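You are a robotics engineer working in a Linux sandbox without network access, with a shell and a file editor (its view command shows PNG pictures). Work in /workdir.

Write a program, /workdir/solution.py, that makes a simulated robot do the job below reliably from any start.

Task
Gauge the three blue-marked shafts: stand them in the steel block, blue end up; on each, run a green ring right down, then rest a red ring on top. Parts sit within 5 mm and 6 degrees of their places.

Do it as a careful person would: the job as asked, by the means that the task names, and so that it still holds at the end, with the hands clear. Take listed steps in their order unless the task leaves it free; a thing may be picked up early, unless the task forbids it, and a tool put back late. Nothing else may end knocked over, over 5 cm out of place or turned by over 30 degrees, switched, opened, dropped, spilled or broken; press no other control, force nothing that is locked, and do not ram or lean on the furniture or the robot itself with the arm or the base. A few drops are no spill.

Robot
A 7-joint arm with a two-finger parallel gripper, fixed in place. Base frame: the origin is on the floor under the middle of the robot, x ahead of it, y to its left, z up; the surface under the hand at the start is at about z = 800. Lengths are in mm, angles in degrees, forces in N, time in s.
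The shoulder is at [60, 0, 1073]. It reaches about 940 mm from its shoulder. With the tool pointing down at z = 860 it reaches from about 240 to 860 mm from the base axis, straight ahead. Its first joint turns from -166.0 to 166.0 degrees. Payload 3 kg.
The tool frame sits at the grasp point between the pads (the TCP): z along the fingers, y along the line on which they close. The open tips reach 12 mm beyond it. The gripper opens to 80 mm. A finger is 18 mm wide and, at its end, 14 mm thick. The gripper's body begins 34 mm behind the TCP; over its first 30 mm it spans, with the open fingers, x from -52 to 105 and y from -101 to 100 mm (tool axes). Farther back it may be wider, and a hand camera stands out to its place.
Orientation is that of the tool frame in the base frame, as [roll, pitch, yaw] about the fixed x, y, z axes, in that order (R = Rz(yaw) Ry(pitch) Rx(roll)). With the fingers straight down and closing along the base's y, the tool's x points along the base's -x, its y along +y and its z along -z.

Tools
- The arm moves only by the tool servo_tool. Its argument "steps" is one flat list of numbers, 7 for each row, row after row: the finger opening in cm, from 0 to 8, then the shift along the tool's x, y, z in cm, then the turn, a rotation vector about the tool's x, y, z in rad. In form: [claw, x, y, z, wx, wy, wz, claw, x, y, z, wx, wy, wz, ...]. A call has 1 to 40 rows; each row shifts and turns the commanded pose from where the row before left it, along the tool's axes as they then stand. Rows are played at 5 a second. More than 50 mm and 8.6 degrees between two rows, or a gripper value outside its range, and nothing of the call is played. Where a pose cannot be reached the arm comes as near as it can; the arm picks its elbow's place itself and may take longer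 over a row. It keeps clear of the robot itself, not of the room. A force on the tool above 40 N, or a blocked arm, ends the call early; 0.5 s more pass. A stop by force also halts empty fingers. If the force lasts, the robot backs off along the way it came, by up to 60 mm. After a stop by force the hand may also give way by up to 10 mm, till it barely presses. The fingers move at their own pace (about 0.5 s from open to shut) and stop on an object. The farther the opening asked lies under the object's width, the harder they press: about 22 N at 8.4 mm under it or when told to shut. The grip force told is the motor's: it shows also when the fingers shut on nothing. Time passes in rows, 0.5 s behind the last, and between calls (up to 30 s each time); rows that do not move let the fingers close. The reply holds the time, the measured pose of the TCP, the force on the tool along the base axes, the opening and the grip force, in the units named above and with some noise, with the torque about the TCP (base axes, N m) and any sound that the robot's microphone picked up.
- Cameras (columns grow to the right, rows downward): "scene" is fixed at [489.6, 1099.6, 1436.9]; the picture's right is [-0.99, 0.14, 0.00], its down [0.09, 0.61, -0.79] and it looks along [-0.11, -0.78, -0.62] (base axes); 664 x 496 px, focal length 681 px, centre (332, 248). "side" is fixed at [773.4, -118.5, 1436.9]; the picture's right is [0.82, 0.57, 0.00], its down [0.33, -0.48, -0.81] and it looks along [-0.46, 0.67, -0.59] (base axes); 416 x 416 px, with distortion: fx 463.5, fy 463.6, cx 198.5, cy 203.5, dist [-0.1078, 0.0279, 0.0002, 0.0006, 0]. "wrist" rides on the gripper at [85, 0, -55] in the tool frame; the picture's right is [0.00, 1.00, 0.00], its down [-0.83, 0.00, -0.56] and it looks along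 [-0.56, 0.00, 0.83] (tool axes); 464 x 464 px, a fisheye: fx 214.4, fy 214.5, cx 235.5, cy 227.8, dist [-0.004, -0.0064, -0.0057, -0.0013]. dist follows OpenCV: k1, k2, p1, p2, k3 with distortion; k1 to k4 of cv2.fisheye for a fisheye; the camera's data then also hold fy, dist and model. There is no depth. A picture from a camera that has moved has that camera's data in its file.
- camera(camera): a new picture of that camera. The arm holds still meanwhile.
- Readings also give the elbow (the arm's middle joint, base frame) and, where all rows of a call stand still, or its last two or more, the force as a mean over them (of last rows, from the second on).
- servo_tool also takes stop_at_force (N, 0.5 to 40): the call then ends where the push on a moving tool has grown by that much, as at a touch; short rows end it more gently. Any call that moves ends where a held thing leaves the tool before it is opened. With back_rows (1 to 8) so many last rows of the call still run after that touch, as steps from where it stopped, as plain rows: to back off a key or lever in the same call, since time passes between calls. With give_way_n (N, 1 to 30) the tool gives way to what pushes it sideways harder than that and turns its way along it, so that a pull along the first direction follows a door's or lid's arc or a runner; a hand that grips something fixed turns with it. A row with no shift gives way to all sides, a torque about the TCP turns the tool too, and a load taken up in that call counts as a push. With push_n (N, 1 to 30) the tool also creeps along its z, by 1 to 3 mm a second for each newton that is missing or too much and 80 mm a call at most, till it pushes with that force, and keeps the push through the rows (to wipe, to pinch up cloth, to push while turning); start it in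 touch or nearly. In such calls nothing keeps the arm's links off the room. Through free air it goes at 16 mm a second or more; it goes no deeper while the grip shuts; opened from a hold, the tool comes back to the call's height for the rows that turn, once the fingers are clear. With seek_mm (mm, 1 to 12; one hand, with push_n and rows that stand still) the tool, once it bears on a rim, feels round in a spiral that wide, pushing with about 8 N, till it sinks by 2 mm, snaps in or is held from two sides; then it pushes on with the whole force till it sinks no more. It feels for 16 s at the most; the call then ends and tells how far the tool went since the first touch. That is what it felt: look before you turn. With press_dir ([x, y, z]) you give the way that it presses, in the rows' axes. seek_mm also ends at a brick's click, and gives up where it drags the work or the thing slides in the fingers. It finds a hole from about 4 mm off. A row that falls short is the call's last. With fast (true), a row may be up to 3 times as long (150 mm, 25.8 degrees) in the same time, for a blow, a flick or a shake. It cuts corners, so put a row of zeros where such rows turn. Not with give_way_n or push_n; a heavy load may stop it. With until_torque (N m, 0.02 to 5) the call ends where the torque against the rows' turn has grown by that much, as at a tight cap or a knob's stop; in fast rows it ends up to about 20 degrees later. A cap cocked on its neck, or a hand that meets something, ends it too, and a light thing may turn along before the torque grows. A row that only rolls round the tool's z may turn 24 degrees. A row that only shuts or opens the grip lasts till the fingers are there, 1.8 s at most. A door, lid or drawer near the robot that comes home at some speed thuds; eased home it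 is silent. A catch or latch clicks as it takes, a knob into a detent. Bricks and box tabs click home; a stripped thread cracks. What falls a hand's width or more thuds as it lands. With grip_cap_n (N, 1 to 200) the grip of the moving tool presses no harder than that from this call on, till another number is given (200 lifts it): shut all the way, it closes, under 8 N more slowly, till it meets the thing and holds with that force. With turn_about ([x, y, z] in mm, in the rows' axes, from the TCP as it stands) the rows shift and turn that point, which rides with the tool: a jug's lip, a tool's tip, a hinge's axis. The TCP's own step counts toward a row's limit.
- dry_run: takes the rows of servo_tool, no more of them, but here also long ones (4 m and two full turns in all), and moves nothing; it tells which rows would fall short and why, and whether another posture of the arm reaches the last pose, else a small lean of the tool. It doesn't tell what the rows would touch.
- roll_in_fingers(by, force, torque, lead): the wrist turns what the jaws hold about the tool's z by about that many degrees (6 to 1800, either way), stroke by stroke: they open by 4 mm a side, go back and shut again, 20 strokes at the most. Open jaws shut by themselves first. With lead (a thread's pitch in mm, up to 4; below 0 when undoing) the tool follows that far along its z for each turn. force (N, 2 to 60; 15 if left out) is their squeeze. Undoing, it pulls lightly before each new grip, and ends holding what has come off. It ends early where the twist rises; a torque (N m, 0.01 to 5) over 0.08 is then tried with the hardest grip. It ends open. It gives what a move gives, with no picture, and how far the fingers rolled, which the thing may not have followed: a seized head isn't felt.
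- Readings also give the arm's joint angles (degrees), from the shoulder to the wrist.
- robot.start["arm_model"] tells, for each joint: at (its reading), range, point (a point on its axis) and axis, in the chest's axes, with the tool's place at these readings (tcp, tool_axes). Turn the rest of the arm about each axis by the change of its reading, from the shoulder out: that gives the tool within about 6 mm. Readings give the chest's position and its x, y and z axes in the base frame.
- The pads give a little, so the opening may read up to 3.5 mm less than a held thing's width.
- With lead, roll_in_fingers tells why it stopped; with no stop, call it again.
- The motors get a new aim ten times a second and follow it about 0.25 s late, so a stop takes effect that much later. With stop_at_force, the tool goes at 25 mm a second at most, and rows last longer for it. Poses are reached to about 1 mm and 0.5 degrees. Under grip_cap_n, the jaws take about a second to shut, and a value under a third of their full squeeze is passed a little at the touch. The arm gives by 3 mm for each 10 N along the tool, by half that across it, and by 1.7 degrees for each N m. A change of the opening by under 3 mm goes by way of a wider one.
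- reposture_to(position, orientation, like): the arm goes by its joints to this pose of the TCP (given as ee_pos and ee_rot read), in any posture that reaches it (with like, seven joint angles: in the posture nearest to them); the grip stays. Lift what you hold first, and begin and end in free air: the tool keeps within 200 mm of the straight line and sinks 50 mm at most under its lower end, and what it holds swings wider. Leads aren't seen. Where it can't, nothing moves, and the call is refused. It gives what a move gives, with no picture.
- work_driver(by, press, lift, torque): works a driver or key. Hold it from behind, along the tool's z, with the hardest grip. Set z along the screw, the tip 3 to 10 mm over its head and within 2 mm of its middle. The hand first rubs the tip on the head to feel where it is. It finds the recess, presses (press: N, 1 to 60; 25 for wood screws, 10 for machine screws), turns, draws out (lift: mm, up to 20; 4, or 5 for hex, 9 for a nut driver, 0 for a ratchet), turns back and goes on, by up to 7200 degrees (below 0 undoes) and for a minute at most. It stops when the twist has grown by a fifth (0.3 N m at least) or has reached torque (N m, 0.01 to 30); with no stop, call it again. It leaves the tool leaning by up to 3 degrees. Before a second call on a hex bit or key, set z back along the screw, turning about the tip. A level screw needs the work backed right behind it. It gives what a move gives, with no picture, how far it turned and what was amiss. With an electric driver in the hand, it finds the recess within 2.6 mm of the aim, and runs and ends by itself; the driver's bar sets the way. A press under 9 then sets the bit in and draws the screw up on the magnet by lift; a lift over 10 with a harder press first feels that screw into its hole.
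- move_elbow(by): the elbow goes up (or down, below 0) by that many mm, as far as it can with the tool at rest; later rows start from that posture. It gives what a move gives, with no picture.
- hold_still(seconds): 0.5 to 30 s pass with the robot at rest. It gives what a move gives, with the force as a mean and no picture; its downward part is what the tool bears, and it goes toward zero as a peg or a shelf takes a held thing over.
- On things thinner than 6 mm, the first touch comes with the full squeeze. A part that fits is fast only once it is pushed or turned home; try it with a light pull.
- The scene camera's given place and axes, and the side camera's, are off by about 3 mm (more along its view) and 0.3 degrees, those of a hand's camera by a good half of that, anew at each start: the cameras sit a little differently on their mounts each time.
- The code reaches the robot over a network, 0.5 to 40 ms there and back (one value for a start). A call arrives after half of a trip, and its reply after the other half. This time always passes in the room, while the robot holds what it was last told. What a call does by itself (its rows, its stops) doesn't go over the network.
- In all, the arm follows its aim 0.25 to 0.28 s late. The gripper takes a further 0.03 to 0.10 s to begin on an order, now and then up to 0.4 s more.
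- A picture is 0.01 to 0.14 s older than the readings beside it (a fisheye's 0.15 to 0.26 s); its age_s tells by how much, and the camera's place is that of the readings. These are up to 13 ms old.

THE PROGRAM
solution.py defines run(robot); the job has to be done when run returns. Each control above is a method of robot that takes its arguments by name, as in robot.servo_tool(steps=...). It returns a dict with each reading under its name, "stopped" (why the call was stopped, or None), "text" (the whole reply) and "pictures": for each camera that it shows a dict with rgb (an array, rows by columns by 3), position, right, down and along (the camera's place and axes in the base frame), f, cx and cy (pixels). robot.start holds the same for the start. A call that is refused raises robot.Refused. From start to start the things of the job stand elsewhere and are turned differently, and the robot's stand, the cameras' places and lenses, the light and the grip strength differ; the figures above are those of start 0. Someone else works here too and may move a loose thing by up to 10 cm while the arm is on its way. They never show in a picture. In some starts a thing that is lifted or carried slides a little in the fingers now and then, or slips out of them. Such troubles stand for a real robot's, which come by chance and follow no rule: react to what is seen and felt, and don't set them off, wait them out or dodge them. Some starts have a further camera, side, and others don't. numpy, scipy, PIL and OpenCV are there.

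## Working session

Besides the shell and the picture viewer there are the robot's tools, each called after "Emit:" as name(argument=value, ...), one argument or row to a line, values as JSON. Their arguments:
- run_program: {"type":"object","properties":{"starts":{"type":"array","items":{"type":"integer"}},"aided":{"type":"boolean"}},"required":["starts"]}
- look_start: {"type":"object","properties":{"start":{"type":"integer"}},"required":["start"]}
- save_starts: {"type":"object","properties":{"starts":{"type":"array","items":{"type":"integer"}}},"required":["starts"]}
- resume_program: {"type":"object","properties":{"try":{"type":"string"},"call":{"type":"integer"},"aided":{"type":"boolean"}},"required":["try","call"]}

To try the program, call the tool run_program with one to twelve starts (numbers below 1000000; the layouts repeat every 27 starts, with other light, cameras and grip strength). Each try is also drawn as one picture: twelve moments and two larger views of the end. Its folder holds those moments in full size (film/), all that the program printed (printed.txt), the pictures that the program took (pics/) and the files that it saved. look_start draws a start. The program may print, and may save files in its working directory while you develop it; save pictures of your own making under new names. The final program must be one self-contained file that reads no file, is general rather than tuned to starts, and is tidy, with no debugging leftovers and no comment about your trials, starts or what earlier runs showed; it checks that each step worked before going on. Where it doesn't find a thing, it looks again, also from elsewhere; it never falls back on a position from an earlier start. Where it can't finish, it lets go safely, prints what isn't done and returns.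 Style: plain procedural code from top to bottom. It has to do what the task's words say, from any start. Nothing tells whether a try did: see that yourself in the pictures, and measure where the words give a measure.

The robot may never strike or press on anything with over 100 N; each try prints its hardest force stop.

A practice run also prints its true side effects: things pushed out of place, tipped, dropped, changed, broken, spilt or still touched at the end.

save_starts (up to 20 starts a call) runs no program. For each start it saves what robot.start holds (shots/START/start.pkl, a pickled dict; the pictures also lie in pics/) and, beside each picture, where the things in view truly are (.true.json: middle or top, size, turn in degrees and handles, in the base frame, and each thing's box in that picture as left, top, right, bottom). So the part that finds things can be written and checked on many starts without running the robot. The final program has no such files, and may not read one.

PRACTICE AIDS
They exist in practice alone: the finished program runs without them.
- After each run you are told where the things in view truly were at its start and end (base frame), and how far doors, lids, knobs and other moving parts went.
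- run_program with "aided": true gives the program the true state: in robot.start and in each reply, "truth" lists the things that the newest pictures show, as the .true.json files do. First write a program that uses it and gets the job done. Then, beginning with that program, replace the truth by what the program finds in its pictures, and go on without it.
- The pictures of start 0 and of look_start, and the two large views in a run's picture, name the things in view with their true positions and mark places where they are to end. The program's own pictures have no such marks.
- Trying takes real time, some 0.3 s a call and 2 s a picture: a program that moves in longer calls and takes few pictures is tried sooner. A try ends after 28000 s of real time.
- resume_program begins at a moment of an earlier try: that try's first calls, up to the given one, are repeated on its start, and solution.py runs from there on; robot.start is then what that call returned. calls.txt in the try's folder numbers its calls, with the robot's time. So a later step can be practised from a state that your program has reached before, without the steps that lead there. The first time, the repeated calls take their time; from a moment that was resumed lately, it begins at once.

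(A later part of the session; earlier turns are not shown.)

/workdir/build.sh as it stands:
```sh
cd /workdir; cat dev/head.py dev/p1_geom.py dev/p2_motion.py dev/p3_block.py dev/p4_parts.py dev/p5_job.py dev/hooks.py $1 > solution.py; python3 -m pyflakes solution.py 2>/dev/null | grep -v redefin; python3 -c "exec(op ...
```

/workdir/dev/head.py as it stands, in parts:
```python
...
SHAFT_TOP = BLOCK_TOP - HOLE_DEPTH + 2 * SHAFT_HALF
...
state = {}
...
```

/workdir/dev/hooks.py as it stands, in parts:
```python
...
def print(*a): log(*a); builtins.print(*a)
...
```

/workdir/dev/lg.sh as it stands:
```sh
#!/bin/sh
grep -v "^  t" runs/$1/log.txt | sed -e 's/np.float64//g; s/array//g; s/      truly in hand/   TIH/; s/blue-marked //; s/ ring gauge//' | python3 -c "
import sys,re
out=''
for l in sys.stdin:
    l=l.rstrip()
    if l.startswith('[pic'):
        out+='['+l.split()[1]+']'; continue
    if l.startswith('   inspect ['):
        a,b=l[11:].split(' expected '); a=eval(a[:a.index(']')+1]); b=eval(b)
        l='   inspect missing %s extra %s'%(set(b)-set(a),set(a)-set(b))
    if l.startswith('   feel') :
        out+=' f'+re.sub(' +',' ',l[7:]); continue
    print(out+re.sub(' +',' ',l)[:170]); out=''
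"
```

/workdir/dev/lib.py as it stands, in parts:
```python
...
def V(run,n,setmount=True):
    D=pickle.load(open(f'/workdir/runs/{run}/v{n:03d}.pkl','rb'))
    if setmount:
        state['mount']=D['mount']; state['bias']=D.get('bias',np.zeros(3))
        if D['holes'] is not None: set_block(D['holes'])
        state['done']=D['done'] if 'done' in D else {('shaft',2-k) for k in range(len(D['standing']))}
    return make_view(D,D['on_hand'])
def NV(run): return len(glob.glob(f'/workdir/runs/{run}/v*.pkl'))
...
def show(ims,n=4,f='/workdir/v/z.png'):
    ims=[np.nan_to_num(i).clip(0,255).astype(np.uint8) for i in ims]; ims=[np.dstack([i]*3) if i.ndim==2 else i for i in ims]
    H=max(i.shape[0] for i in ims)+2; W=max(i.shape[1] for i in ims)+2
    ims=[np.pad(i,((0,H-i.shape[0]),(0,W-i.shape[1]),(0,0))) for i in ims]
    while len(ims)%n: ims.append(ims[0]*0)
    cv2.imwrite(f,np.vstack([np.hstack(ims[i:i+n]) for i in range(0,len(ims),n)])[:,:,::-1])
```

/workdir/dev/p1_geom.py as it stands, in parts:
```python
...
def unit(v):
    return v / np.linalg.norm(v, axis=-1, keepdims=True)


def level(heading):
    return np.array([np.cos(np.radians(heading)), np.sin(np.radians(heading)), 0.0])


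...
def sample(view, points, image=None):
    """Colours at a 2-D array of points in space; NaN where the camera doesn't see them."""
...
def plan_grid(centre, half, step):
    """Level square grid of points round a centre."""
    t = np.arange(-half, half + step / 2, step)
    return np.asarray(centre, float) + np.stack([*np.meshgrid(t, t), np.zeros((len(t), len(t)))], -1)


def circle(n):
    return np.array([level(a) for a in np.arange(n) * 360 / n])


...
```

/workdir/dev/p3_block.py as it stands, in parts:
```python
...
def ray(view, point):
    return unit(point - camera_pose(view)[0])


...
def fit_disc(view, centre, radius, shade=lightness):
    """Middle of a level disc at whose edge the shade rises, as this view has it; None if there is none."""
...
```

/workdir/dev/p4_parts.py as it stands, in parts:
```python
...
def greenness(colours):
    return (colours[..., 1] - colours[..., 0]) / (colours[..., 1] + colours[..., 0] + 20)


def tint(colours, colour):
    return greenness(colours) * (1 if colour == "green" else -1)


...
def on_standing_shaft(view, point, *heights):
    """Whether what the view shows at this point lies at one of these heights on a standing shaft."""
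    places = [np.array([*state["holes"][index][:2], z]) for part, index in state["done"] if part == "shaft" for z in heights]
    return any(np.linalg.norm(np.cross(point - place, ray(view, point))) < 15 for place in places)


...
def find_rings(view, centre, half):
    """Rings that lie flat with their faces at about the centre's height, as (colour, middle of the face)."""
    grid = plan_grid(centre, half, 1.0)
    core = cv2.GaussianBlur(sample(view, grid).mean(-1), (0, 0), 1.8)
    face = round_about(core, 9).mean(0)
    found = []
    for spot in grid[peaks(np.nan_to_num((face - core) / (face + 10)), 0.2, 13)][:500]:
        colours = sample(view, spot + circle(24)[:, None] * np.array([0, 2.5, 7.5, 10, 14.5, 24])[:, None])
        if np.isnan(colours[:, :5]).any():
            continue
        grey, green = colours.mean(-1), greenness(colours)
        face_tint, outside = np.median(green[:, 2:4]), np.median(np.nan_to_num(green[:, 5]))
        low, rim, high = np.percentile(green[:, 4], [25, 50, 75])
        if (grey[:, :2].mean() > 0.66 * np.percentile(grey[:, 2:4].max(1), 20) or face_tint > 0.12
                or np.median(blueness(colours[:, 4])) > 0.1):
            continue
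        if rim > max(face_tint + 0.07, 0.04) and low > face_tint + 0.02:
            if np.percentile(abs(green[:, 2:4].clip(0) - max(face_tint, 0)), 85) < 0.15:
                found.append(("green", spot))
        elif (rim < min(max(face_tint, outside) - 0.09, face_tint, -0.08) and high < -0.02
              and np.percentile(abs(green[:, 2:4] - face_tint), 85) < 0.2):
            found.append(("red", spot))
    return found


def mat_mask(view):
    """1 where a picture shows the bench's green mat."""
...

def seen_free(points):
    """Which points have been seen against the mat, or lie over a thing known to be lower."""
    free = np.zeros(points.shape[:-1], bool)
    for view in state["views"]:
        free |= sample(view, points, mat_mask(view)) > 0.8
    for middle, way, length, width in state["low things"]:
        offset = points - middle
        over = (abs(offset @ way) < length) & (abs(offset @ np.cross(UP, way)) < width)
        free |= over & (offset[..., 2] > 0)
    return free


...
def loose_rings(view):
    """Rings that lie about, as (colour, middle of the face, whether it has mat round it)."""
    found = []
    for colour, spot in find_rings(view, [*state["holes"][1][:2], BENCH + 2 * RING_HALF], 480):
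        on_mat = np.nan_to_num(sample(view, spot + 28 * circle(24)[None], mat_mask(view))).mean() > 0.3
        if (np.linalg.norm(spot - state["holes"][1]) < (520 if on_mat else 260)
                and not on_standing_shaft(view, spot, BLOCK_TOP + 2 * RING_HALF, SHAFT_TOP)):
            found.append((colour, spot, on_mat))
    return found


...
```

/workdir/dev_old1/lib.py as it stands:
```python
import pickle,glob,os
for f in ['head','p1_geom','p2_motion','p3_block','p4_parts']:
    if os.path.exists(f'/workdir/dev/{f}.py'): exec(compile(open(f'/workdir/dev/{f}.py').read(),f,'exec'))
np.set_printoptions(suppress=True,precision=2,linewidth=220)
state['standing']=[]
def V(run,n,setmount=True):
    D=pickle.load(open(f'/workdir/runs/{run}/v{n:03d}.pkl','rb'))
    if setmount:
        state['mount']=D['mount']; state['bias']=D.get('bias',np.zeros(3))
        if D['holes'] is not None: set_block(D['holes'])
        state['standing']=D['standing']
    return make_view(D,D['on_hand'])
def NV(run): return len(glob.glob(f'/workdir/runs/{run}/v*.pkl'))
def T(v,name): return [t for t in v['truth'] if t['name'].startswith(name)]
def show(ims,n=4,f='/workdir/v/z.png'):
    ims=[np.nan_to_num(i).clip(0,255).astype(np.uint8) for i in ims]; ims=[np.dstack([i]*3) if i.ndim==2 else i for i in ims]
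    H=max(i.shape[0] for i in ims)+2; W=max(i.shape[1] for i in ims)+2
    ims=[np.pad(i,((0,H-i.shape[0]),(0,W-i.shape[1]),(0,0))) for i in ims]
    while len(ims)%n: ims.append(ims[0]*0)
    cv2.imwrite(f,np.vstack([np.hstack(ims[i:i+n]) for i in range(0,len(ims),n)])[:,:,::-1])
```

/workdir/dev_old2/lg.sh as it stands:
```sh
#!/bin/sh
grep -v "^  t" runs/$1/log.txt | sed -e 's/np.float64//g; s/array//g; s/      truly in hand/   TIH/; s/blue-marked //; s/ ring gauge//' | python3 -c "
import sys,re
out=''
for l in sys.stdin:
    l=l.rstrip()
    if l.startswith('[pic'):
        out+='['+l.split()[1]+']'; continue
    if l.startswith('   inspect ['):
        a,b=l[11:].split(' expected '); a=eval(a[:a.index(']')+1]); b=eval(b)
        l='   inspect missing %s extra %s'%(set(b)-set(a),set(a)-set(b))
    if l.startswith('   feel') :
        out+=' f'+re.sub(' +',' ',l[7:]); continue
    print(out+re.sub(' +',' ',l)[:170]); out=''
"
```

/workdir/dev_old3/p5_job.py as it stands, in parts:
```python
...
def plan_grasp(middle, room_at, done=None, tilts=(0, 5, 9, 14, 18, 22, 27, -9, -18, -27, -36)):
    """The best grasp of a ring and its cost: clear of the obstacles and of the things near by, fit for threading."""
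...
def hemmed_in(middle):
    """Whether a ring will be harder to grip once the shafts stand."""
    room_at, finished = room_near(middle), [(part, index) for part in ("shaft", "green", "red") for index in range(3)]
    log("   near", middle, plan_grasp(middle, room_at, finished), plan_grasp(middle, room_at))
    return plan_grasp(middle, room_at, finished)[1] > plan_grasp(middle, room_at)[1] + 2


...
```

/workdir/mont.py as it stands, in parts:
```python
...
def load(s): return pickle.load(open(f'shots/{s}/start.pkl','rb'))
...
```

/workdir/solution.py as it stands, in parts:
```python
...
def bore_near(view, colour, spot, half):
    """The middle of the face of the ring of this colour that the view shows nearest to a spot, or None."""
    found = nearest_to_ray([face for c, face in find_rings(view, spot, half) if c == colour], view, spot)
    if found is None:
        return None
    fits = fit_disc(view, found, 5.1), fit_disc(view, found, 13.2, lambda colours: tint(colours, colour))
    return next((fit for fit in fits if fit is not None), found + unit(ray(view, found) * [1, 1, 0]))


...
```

View /workdir/v/z.png

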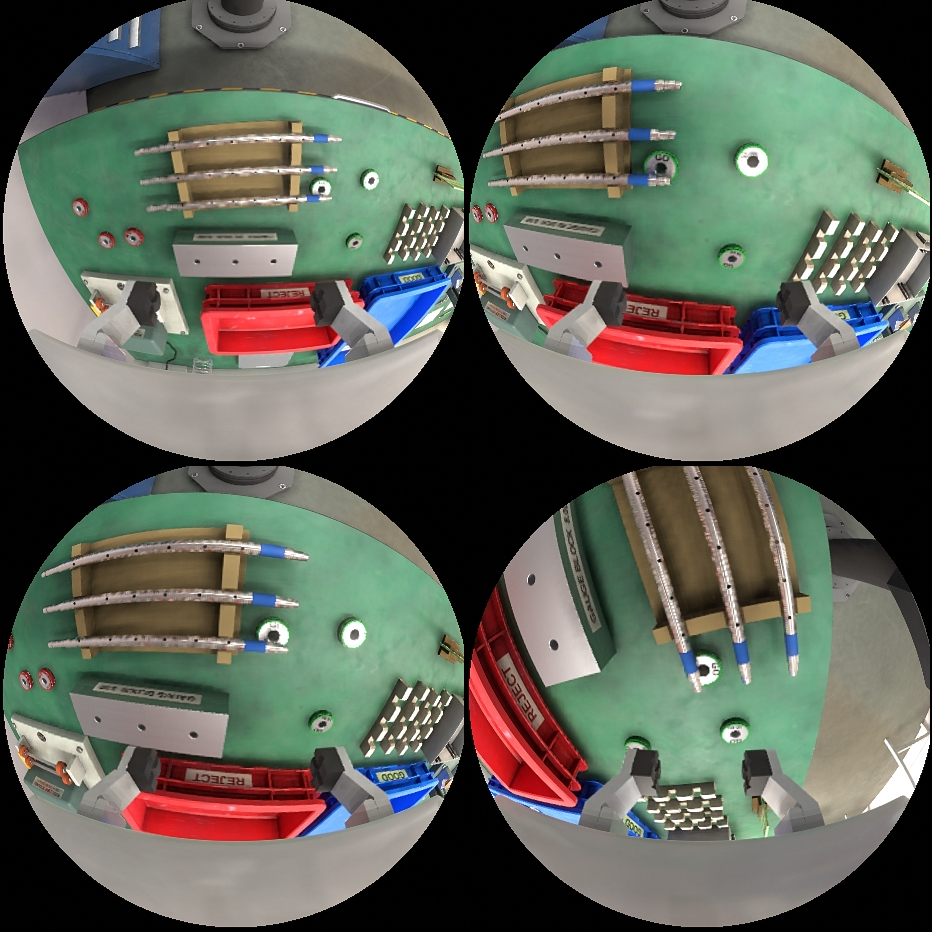

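```bash
cd /workdir; for r in runs/03[12]*; do sh dev/lg.sh $(basename $r) | grep -E "near|ring grasp|== step shaft 2" | sed -e 's/\[[0-9]*\]//g' | python3 -c "
import sys,re
o=''
for l in sys.stdin:
    if '== step' in l: break
    if 'near' in l:
        m=re.findall(r'\(([\d.e-]+)\)\)',l+')'); o+=' | '+' '.join('%.0f'%float(x) for x in m)
    else: o+=' -> %.0f'%float(l.split()[-1])
print('$(basename $r)',o)
"; done
```

```text
031_start60  | 3 3 | 25 5 -> 5 | 39 34 | 21 9 -> 4
031_start62  | 1 0 | 0 0 | 1 1 | 1 0 | 96 25 -> 7
031_start65  | 0 0 | 45 8 -> 1 | 1 1
031_start66  | 1 1 | 0 0 | 54 15 -> 7 | 78 36 -> 31 | 410 104
032_start68  | 1 1 | 1 0 | 18 12 -> 0 | 0 0 | 62 19 -> 20
032_start69  | 1 1 | 44 42 -> 0
032_start70  | 0 0 | 8 8
032_start71  | 1 0 | 0 0 | 80 15 -> 0 | 1 0
032_start72  | 0 0 | 36 33 -> 0 | 20 9 -> 9 | 41 39
032_start73  | 0 0 | 42 42
032_start74  | 45 1 -> 1 | 16 7 -> 0
032_start75  | 0 0 | 0 0 | 55 0 -> 0 | 460 77
032_start76  | 1 1 | 35 13 -> 0
032_start77  | 9 3 -> 3 | 2 2 | 0 0 | 35 27 -> 0 | 0 0
032_start79  | 10 9 | 40 38 -> 1 | 105 27 -> 3
032_start80  | 0 0 | 63 39 -> 6 | 0 0 | 45 5 -> 0
```

```bash
cd /workdir; sh dev/lg.sh 031_start66 | head -24 | cut -c1-250; echo; sh dev/lg.sh 032_start75 | head -14| cut -c1-250
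```

```text
[0][1][2][3][4][5][6] near [494.12 415.21 805. ] (([492.76, 415.84, 814.46, -24.96, 9. ]), (0.88)) (([492.76, 415.84, 814.46, -24.96, 9. ]), (0.88))
 near [310.12 705.21 805. ] (([309.64, 703.79, 814.46, 71.26, 9. ]), (0.39999999999999997)) (([309.64, 703.79, 814.46, 71.26, 9. ]), (0.39999999999999997))
 near [424.12 751.21 805. ] (([420.65, 750.56, 815.7 , 10.55, 22. ]), (54.1453235049864)) (([422.53, 749.28, 815.02, 50.55, 14. ]), (15.182444405089894))
[7][8] ring [425.19 753.19 809.2 ] 0.10063592799349304
 ring grasp [422.71 750.57 815.39 45.55 18. ] 7.284680624492528
[9][10] TIH green [ 0.2 -0.1 11.8] [425. 753. 805.] 2.0 0 [800.0, 810.0]
 set aside [241.03 703.01 815.39 71.08 18. ] [(0.7206102653532686), (0.72), (0.72)] [[242.1211068736785, 706.2056938800118, 805.0], [586.1211068736785, 390.20569388001184
[11] near [619.12 534.21 805. ] (([618.86, 530.59, 815.98, 85.79, 27. ]), (78.32055976175717)) (([617.62, 534.19, 814.46, 0.79, 9. ]), (36.08432531668807))
[12][13] ring [620.42 535.03 809.04] 0.11277508811616933
 ring grasp [618.9 535.52 814.46 -24.23 9. ] 30.626266932153154
[14][15] TIH red [ 0. -0.3 8.6] [620. 534. 805.] -45.0 0 [800.0, 810.0]
 set aside [636.86 405.4 814.46 32.48 9. ] [(0.36), (0.36), (0.36)] [[638.1211068736785, 406.20569388001184, 805.0], [174.1211068736785, 706.2056938800118, 805.0], [222.1
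[16] near [611.12 657.21 805. ] (([611.54, 653.85, 815.39, 97.08, 18. ]), (410.1418337695909)) (([610.99, 654.71, 815.02, 87.08, 14. ]), (103.79987747070699))
[17][18][19] inspect missing set() extra set() {0, 1, 2} {}
== step shaft 2
[20][21] shaft [340.28 640.58 823.01] 0.3737521608578324 [134.66 1.54] 0.7621137
[22][23] TIH shaft [-3.2 39.7 0.9] [379. 544. 821.] -46.0 10 [815.0, 827.0]
 TIH shaft [-1.5 0.1 2.3] [409. 570. 821.] -46.0 34 [814.0, 828.0]
[24] TIH shaft [-1.5 0. 1.7] [ 475. 652. 1006.] -115.0 90 [881.0, 1131.0]
 f [ -0.17 0.8 837.91] f [ -0.26 -1.2 837.89] f [ 0.69 0.87 838. ][25] TIH shaft [-1.5 -0.2 2.4] [462. 653. 969.] -106.0 90 [844.0, 1094.0]
 tip 963.0 [0.2 0.6 0.01] [ 0.47 -0.4 ]
 f [ 0.98 -0.6 826.11] depth [ -0.01 0.68 -30. ]
[26] inspect missing set() extra set() {0, 1} {}
== step shaft 1

[0][1][2][3][4][5][6] near [239.51 569.32 805. ] (([239.51, 569.32, 813.2 , 67.18, 0. ]), (0.0)) (([239.51, 569.32, 813.2 , 67.18, 0. ]), (0.0))
 near [540.51 357.32 805. ] (([540.51, 357.32, 813.2 , 33.47, 0. ]), (0.0)) (([540.51, 357.32, 813.2 , 33.47, 0. ]), (0.0))
 near [532.51 437.32 805. ] (([530.71, 434.28, 815.7 , 59.39, 22. ]), (55.290139267054904)) (([532.51, 437.32, 813.2 , 9.39, 0. ]), (0.24))
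[7][8] ring [533.31 438.05 808.78] 0.0030742197403696315
 ring grasp [533.12 437.89 813.2 9.4 0. ] 0.24
[9][10] TIH red [-1.1 0.2 8.1] [534. 438. 805.] -27.0 0 [800.0, 810.0]
 set aside [615.51 371.32 813.2 31.1 0. ] [(0.0), (0.0), (0.0)] [[615.5055467019574, 371.31702093364595, 805.0], [523.5055467019574, 255.31702093364595, 805.0], [167.5055
[11] near [541.51 586.32 805. ] (([538.5 , 584.77, 815.39, 207.28, -18. ]), (459.6421091862855)) (([541.51, 586.32, 813.2 , 87.28, 0. ]), (76.79931137385039))
[12][13][14] inspect missing set() extra set() {0, 1, 2} {}
== step shaft 2
[15][16] shaft [330.27 544.32 821.41] 0.19323148183863123 [133.16 0.6 ] 0.761822
[17][18] TIH shaft [-2.6 40.6 -1.3] [367. 446. 821.] -47.0 10 [815.0, 827.0]
 TIH shaft [-0.9 0.2 -0. ] [398. 472. 821.] -47.0 36 [814.0, 828.0]
[19] TIH shaft [-1.3 0.3 -0.2] [ 404. 583. 1003.] -127.0 90 [878.0, 1128.0]
```

```bash
cd /workdir; cat > dev/t_meas.py <<'E'
exec(open('/workdir/dev/lib.py').read())
import sys
ims=[]
for run in sorted(os.path.basename(r) for a in sys.argv[1:] for r in glob.glob('/workdir/runs/'+a)):
    N=NV(run)
    for n in range(N):
        v=V(run,n)
        if v['who']=='lookout' and v['truth']:
            rings=[t for m in range(max(0,n-3),min(N,n+1)) for t in (V(run,m,False)['truth'] or []) if 'ring' in t['name']]
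            for c,spot,on in loose_rings(v):
                d=min([np.linalg.norm(spot[:2]-t['centre'][:2]) for t in rings if t['name'].startswith(c)],default=99)
                if d>8:
                    e=spot-state['holes'][1]
                    print(run,n,c,spot.round(),on,'rel',round(e@level(state['normal'])),round(e@state['along']),'next',V(run,n+1,False)['who'] if n+1<N else '')
                    ims.append(sample(v,plan_grid(spot,40,0.5)))
show(ims[:60],10)
E
time python3 dev/t_meas.py '031*' '032*' > /tmp/meas.txt; wc -l /tmp/meas.txt; head -70 /tmp/meas.txt
```

```text
170 /tmp/meas.txt
031_start60 6 red [725. 546. 810.] False rel 151 -47 next measure_ring
031_start62 6 red [684. 515. 810.] True rel 100 -40 next measure_ring
031_start62 11 red [724. 546. 810.] False rel 150 -46 next lookout
031_start62 18 red [501. 689. 810.] True rel 93 212 next measure_shaft
031_start62 45 red [621. 639. 810.] False rel 143 92 next measure_ring
031_start62 70 red [501. 689. 810.] True rel 93 212 next 
031_start65 65 red [687. 439. 810.] False rel 148 -45 next measure_ring
031_start65 65 red [674. 452. 810.] False rel 148 -27 next measure_ring
031_start65 68 red [516. 619. 810.] False rel 155 203 next measure_ring
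031_start66 6 red [652. 688. 810.] False rel 150 -45 next measure_ring
031_start66 16 red [611. 657. 810.] True rel 99 -38 next measure_ring
031_start66 18 red [616. 679. 810.] False rel 118 -26 next lookout
031_start66 19 red [429. 830. 810.] True rel 93 213 next measure_shaft
031_start66 26 red [576. 831. 810.] False rel 197 110 next measure_shaft
031_start66 32 red [429. 831. 810.] True rel 93 214 next measure_shaft
031_start66 32 red [575. 834. 810.] False rel 199 112 next measure_shaft
031_start66 38 red [572. 829. 810.] False rel 193 111 next measure_ring
031_start66 45 red [575. 832. 810.] False rel 197 111 next measure_ring
031_start66 45 red [547. 781. 810.] False rel 141 95 next measure_ring
031_start66 52 red [575. 832. 810.] False rel 197 111 next measure_ring
031_start66 52 red [466. 792. 810.] False rel 92 160 next measure_ring
031_start66 59 red [578. 831. 810.] False rel 199 108 next measure_ring
031_start66 59 red [468. 794. 810.] False rel 95 160 next measure_ring
031_start66 65 red [576. 834. 810.] False rel 199 112 next measure_ring
031_start66 71 red [572. 832. 810.] False rel 195 113 next measure_ring
031_start66 77 red [547. 783. 810.] False rel 143 96 next 
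032_start68 6 red [722. 615. 810.] False rel 148 -46 next measure_ring
032_start68 11 red [722. 615. 810.] False rel 148 -46 next measure_ring
032_start68 11 red [682. 586. 810.] False rel 99 -38 next measure_ring
032_start68 16 red [683. 586. 810.] False rel 100 -39 next lookout
032_start68 25 red [616. 704. 810.] False rel 136 92 next measure_shaft
032_start68 37 red [618. 707. 810.] False rel 139 93 next measure_ring
032_start68 44 red [646. 758. 810.] False rel 195 109 next measure_ring
032_start68 51 red [644. 753. 810.] False rel 190 107 next measure_ring
032_start68 58 red [538. 720. 810.] False rel 92 159 next measure_ring
032_start68 64 red [645. 756. 810.] False rel 193 108 next measure_ring
032_start68 70 red [645. 756. 810.] False rel 193 108 next measure_ring
032_start68 70 red [617. 708. 810.] False rel 139 94 next measure_ring
032_start69 58 red [540. 585. 810.] False rel 98 161 next measure_ring
032_start69 58 red [688. 449. 810.] False rel 106 -40 next measure_ring
032_start70 72 red [573. 688. 810.] False rel 93 161 next measure_ring
032_start70 91 red [573. 687. 810.] False rel 92 161 next measure_ring
032_start70 91 red [535. 725. 810.] True rel 92 214 next measure_ring
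032_start70 95 red [678. 597. 810.] False rel 103 23 next measure_ring
032_start70 106 red [574. 688. 810.] False rel 94 161 next measure_ring
032_start70 121 red [535. 726. 810.] True rel 93 215 next measure_ring
032_start70 121 red [573. 688. 810.] False rel 93 161 next measure_ring
032_start70 136 red [534. 726. 810.] True rel 92 216 next measure_ring
032_start70 149 red [535. 725. 810.] True rel 92 214 next measure_ring
032_start70 149 red [573. 688. 810.] False rel 93 161 next measure_ring
032_start70 162 red [535. 725. 810.] True rel 92 214 next measure_ring
032_start70 162 red [573. 687. 810.] False rel 92 161 next measure_ring
032_start71 6 red [790. -51. 810.] False rel 92 29 next measure_ring
032_start71 11 red [ 850. -125.  810.] False rel 152 -45 next lookout
032_start71 24 red [839.  15. 810.] False rel 141 95 next measure_shaft
032_start71 30 red [794. 134. 810.] False rel 96 214 next measure_ring
032_start71 30 red [841.  14. 810.] False rel 143 94 next measure_ring
032_start71 44 red [791. 132. 810.] True rel 93 212 next measure_ring
032_start71 51 red [790.  79. 810.] False rel 92 159 next measure_ring
032_start71 57 red [802. 139. 810.] False rel 104 219 next measure_ring
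032_start72 11 red [653. 617. 810.] False rel 151 -46 next measure_ring
032_start72 68 red [430. 760. 810.] False rel 94 213 next measure_ring
032_start72 70 red [640. 630. 810.] False rel 151 -27 next measure_ring
032_start72 70 red [566. 736. 810.] False rel 173 100 next measure_ring
032_start73 6 red [618. 581. 810.] False rel 150 -47 next lookout
032_start73 6 red [503. 639. 810.] False rel 110 76 next lookout
032_start73 13 red [431. 686. 810.] False rel 92 160 next measure_shaft
032_start73 32 red [542. 723. 810.] False rel 197 107 next measure_ring
032_start73 32 red [433. 688. 810.] False rel 95 160 next measure_ring
032_start73 39 red [394. 725. 810.] True rel 93 214 next measure_ring
real	3m12.946s
user	3m0.668s
sys	0m16.371s
```

View /workdir/v/z.png

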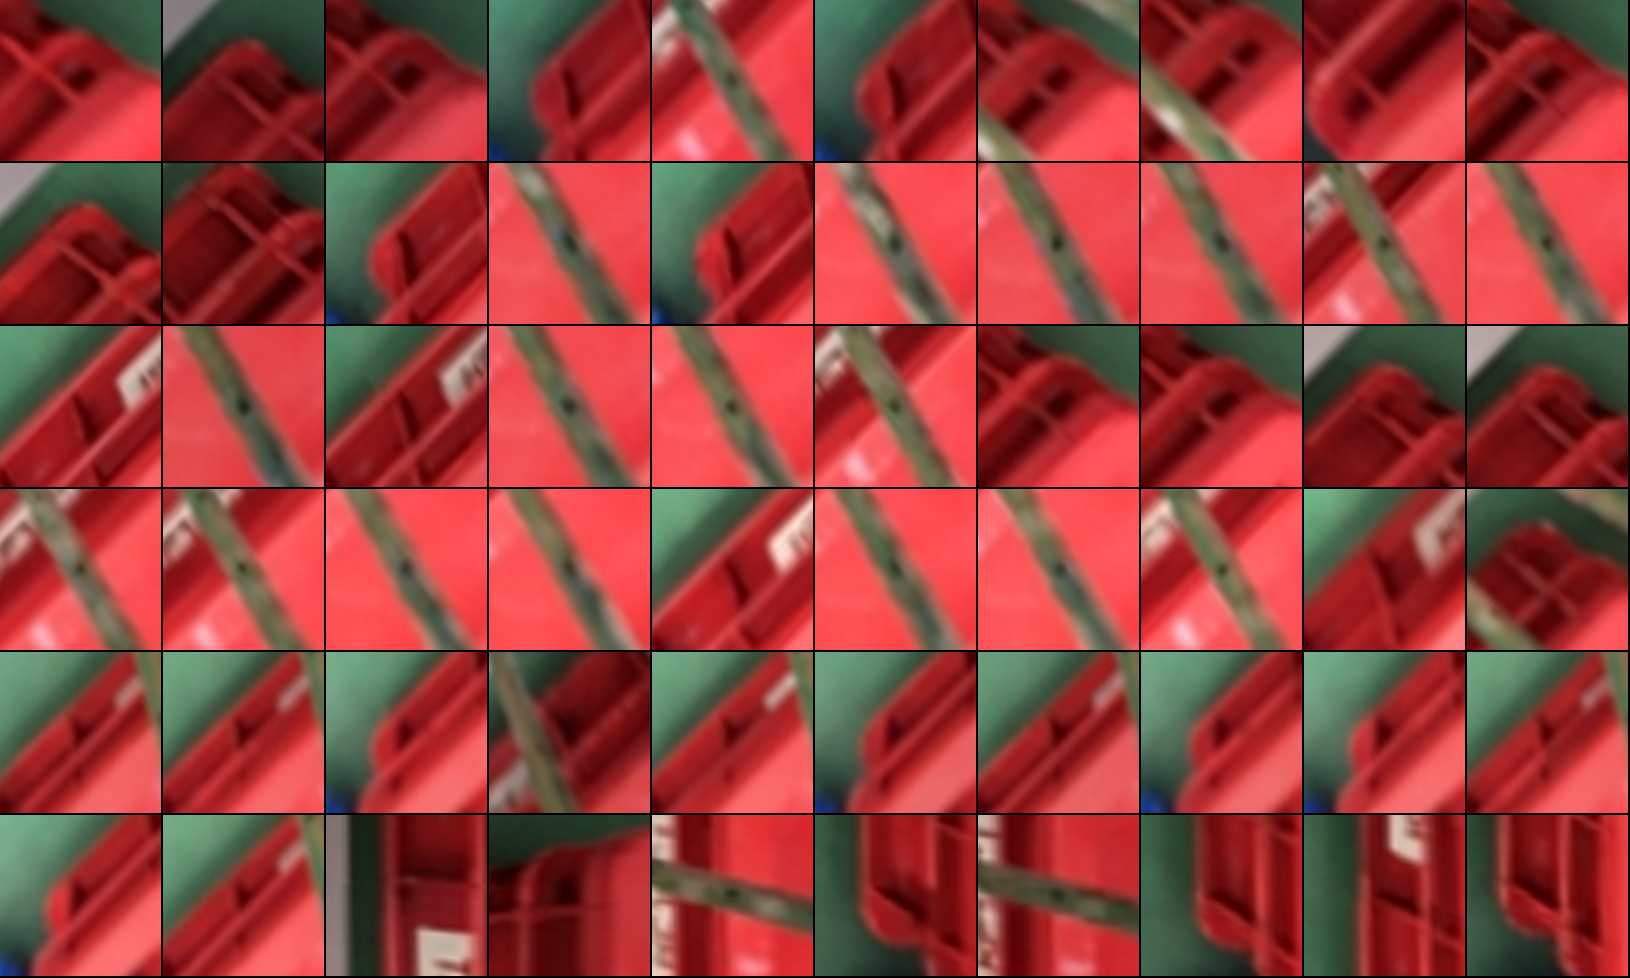

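```bash
cd /workdir; cat > dev/t_red.py <<'E'
exec(open('/workdir/dev/lib.py').read())
import sys
from multiprocessing import Pool
def one(run):
    out=[]; N=NV(run)
    try:
      for n in range(N):
        v=V(run,n)
        if v['who'] in('lookout','measure_ring','take_ring') and v['truth'] and v['on_hand']:
            rings=[t for m in range(max(0,n-3),min(N,n+1)) for t in (V(run,m,False)['truth'] or []) if 'ring' in t['name']]
            for c,spot in find_rings(v,[*state['holes'][1][:2],810],400):
                if c!='red' or on_standing_shaft(v,spot,848,SHAFT_TOP): continue
                d=min([np.linalg.norm(spot[:2]-t['centre'][:2]) for t in rings if t['name'].startswith(c)],default=99)
                col=sample(v,spot+circle(24)[:,None]*np.array([0,2.5,7.5,10,14.5,24,21,28])[:,None]); g=greenness(col)
                out.append((run,n,v['who'],d,spot,np.median(g[:,2:4]),np.median(g[:,4]),np.nanmean(g[:,5]<-0.2),np.nanmean(g[:,6]<-0.2),np.nanmean(g[:,7]<-0.2),np.mean(g[:,2:4]<-0.45),sample(v,plan_grid(spot,40,1))))
    except Exception as e: print(run,e)
    return out
runs=sorted(os.path.basename(r) for a in sys.argv[1:] for r in glob.glob('/workdir/runs/'+a))
with Pool(os.cpu_count()) as P: R=sum(P.map(one,runs),[])
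pickle.dump(R,open('/tmp/red.pkl','wb'))
E
nproc; ls runs | tr '\n' ' ' | cut -c1-2500; time timeout 570 python3 dev/t_red.py '031*' '032*' '030*'
```

```text
2
003_start2 004_start2 005_start2 006_start2 007_start3 008_start2 009_start2 010_start2 011_start2 012_start0 012_start24 012_start7 013_start0 014_start1 014_start11 014_start17 014_start19 014_start26 014_start5 015_start2 016_start2 017_start34 017_start44 017_start51 017_start59 018_start34 018_start44 019_start34 020_start2 020_start34 020_start44 020_start51 021_start51 022_start51 023_start51 024_start51 025_start51 026_start51 027_start34 028_start2 028_start44 028_start51 029_start2 029_start44 029_start51 030_start60 030_start61 030_start62 030_start63 030_start64 030_start65 030_start66 030_start67 031_start60 031_start62 031_start65 031_start66 032_start68 032_start69 032_start70 032_start71 032_start72 032_start73 032_start74 032_start75 032_start76 032_start77 032_start79 032_start80 
real	6m8.682s
user	10m21.088s
sys	1m12.098s
```

```bash
cd /workdir; python3 - <<'E'
exec(open('dev/lib.py').read())
R=pickle.load(open('/tmp/red.pkl','rb'))
tr=[r for r in R if r[3]<5]; fa=[r for r in R if r[3]>12]
print(len(R),len(tr),len(fa))
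for i,name in zip(range(5,11),['face','rim','out24','out21','out28','facered']):
    print(name,'true',np.nanpercentile([r[i] for r in tr],[0,1,5,50,95,99,100]),'false',np.nanpercentile([r[i] for r in fa],[0,1,5,50,95,99,100]))
tr.sort(key=lambda r:-r[7]); fa.sort(key=lambda r:r[7])
show([r[-1] for r in tr[:32]]+[r[-1] for r in fa[:48]],16)
print([round(r[7],2) for r in tr[:32]]); print([round(r[7],2) for r in fa[:48]])
E
```

```text
2454 1501 952
face true [-0.23 -0.07 -0.06 -0.03 -0.01  0.01  0.02] false [-0.69 -0.65 -0.63 -0.15 -0.03 -0.01 -0.  ]
rim true [-0.49 -0.45 -0.42 -0.23 -0.13 -0.1  -0.08] false [-0.71 -0.69 -0.65 -0.35 -0.19 -0.15 -0.12]
out24 true [0.   0.   0.   0.   0.   0.12 0.25] false [0.08 0.25 0.5  0.75 1.   1.   1.  ]
out21 true [0.   0.   0.   0.   0.17 0.21 0.25] false [0.12 0.33 0.54 0.75 1.   1.   1.  ]
out28 true [0.   0.   0.   0.   0.   0.   0.25] false [0.08 0.17 0.46 0.75 0.92 1.   1.  ]
facered true [0. 0. 0. 0. 0. 0. 0.] false [0. 0. 0. 0. 1. 1. 1.]
[np.float64(0.25), np.float64(0.21), np.float64(0.21), np.float64(0.21), np.float64(0.21), np.float64(0.17), np.float64(0.17), np.float64(0.17), np.float64(0.12), np.float64(0.12), np.float64(0.12), np.float64(0.12), np.float64(0.12), np.float64(0.12), np.float64(0.12), np.float64(0.12), np.float64(0.12), np.float64(0.12), np.float64(0.12), np.float64(0.12), np.float64(0.12), np.float64(0.12), np.float64(0.12), np.float64(0.08), np.float64(0.08), np.float64(0.08), np.float64(0.08), np.float64(0.08), np.float64(0.08), np.float64(0.08), np.float64(0.08), np.float64(0.04)]
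[np.float64(0.08), np.float64(0.08), np.float64(0.12), np.float64(0.12), np.float64(0.17), np.float64(0.17), np.float64(0.17), np.float64(0.21), np.float64(0.25), np.float64(0.25), np.float64(0.25), np.float64(0.25), np.float64(0.29), np.float64(0.29), np.float64(0.29), np.float64(0.33), np.float64(0.33), np.float64(0.33), np.float64(0.33), np.float64(0.33), np.float64(0.38), np.float64(0.38), np.float64(0.38), np.float64(0.38), np.float64(0.38), np.float64(0.38), np.float64(0.42), np.float64(0.42), np.float64(0.42), np.float64(0.42), np.float64(0.42), np.float64(0.42), np.float64(0.46), np.float64(0.46), np.float64(0.46), np.float64(0.46), np.float64(0.46), np.float64(0.46), np.float64(0.46), np.float64(0.46), np.float64(0.46), np.float64(0.46), np.float64(0.46), np.float64(0.5), np.float64(0.5), np.float64(0.5), np.float64(0.5), np.float64(0.5)]
```

View /workdir/v/z.png

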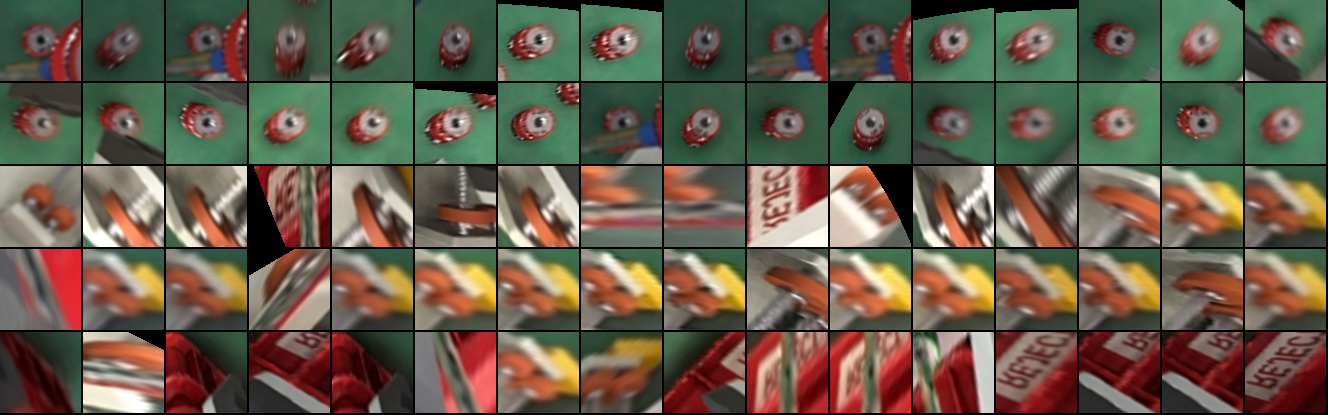

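```bash
cd /workdir; python3 - <<'E'
p='dev/p5_job.py'; s=open(p).read()
s=s.replace('''    fits = fit_disc(view, found, 5.1), fit_disc(view, found, 13.2, lambda colours: tint(colours, colour))
    return next((fit for fit in fits if fit is not None), found + unit(ray(view, found) * [1, 1, 0]))
''','''    fits = (fit_disc(view, found, 5.1), fit_disc(view, found, 13.2, lambda colours: tint(colours, colour)),
            found + unit(ray(view, found) * [1, 1, 0]) if mat_round(view, found) else None)
    return next((fit for fit in fits if fit is not None), None)
''')
s=s.replace('''    return plan_grasp(middle, room_at, finished)[1] > plan_grasp(middle, room_at)[1] + 2
''','''    cost = plan_grasp(middle, room_at)[1]
    return cost < 50 and plan_grasp(middle, room_at, finished)[1] > cost + 2
''')
s=s.replace('''"""Whether a ring will be harder to grip once the shafts stand."""''','''"""Whether a ring can be gripped now and will be harder to grip once the shafts stand."""''')
open(p,'w').write(s)
p='dev/p4_parts.py'; s=open(p).read()
s=s.replace('''        elif (rim < min(max(face_tint, outside) - 0.09, face_tint, -0.08) and high < -0.02
              and np.percentile(abs(green[:, 2:4] - face_tint), 85) < 0.2):''','''        elif (rim < min(max(face_tint, outside) - 0.09, face_tint, -0.08) and high < -0.02
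              and face_tint > -0.35 and outside > -0.2 and np.percentile(abs(green[:, 2:4] - face_tint), 85) < 0.2):''')
s=s.replace('''        on_mat = np.nan_to_num(sample(view, spot + 28 * circle(24)[None], mat_mask(view))).mean() > 0.3
''','''        on_mat = mat_round(view, spot)
''')
s=s.replace('''def seen_free(points):''','''def mat_round(view, spot):
    return np.nan_to_num(sample(view, spot + 28 * circle(24)[None], mat_mask(view))).mean() > 0.3


def seen_free(points):''')
open(p,'w').write(s)
E
sh build.sh; cat dev/t_rim.py | head -30
```

```text
exec(open('/workdir/dev/lib.py').read())
import sys,collections
E=collections.defaultdict(list); N=collections.Counter(); bad=[]
for run in sorted(os.path.basename(r) for a in sys.argv[1:] for r in glob.glob('/workdir/runs/'+a)):
    for n in range(NV(run)):
        D=pickle.load(open(f'/workdir/runs/{run}/v{n:03d}.pkl','rb'))
        if D['who'] not in('measure_ring','take_ring'): continue
        v=V(run,n)
        ts=[t for t in v['truth'] if 'ring' in t['name'] and t['centre'][2]<807 and np.linalg.norm(np.array(t['centre'][:2])-v['p'][:2])<(30 if D['who']=='take_ring' else 85)]
        for t in ts:
            c=t['name'].split()[0]; face=np.array([*t['centre'][:2],809.7]); N[c]+=1
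            f=[s for cc,s in find_rings(v,face,25) if cc==c and np.linalg.norm(s-face)<5]
            if not f: N[c,'unfound']+=1; bad.append((run,n)); continue
            sg=1 if c=='green' else -1
            b=fit_disc(v,f[0],5.1); r=fit_disc(v,f[0],13.2,lambda k:sg*greenness(k))
            out=unit((face-camera_pose(v)[0])*[1,1,0]); B=np.c_[out,np.cross(UP,out)]
            if b is not None: E[c,'bore'].append((b-face)@B)
            if r is not None: E[c,'rim'].append((r-face)@B)
            if b is not None and r is not None: E[c,'rim-bore'].append((r-b)@B)
            if b is None and r is None: N[c,'neither']+=1; E[c,'raw'].append((f[0]-face)@B)
print(N,bad[:12])
for k in sorted(E): a=np.array(E[k]); print(k,len(a),a.mean(0),a.std(0),abs(a).max(0))
```

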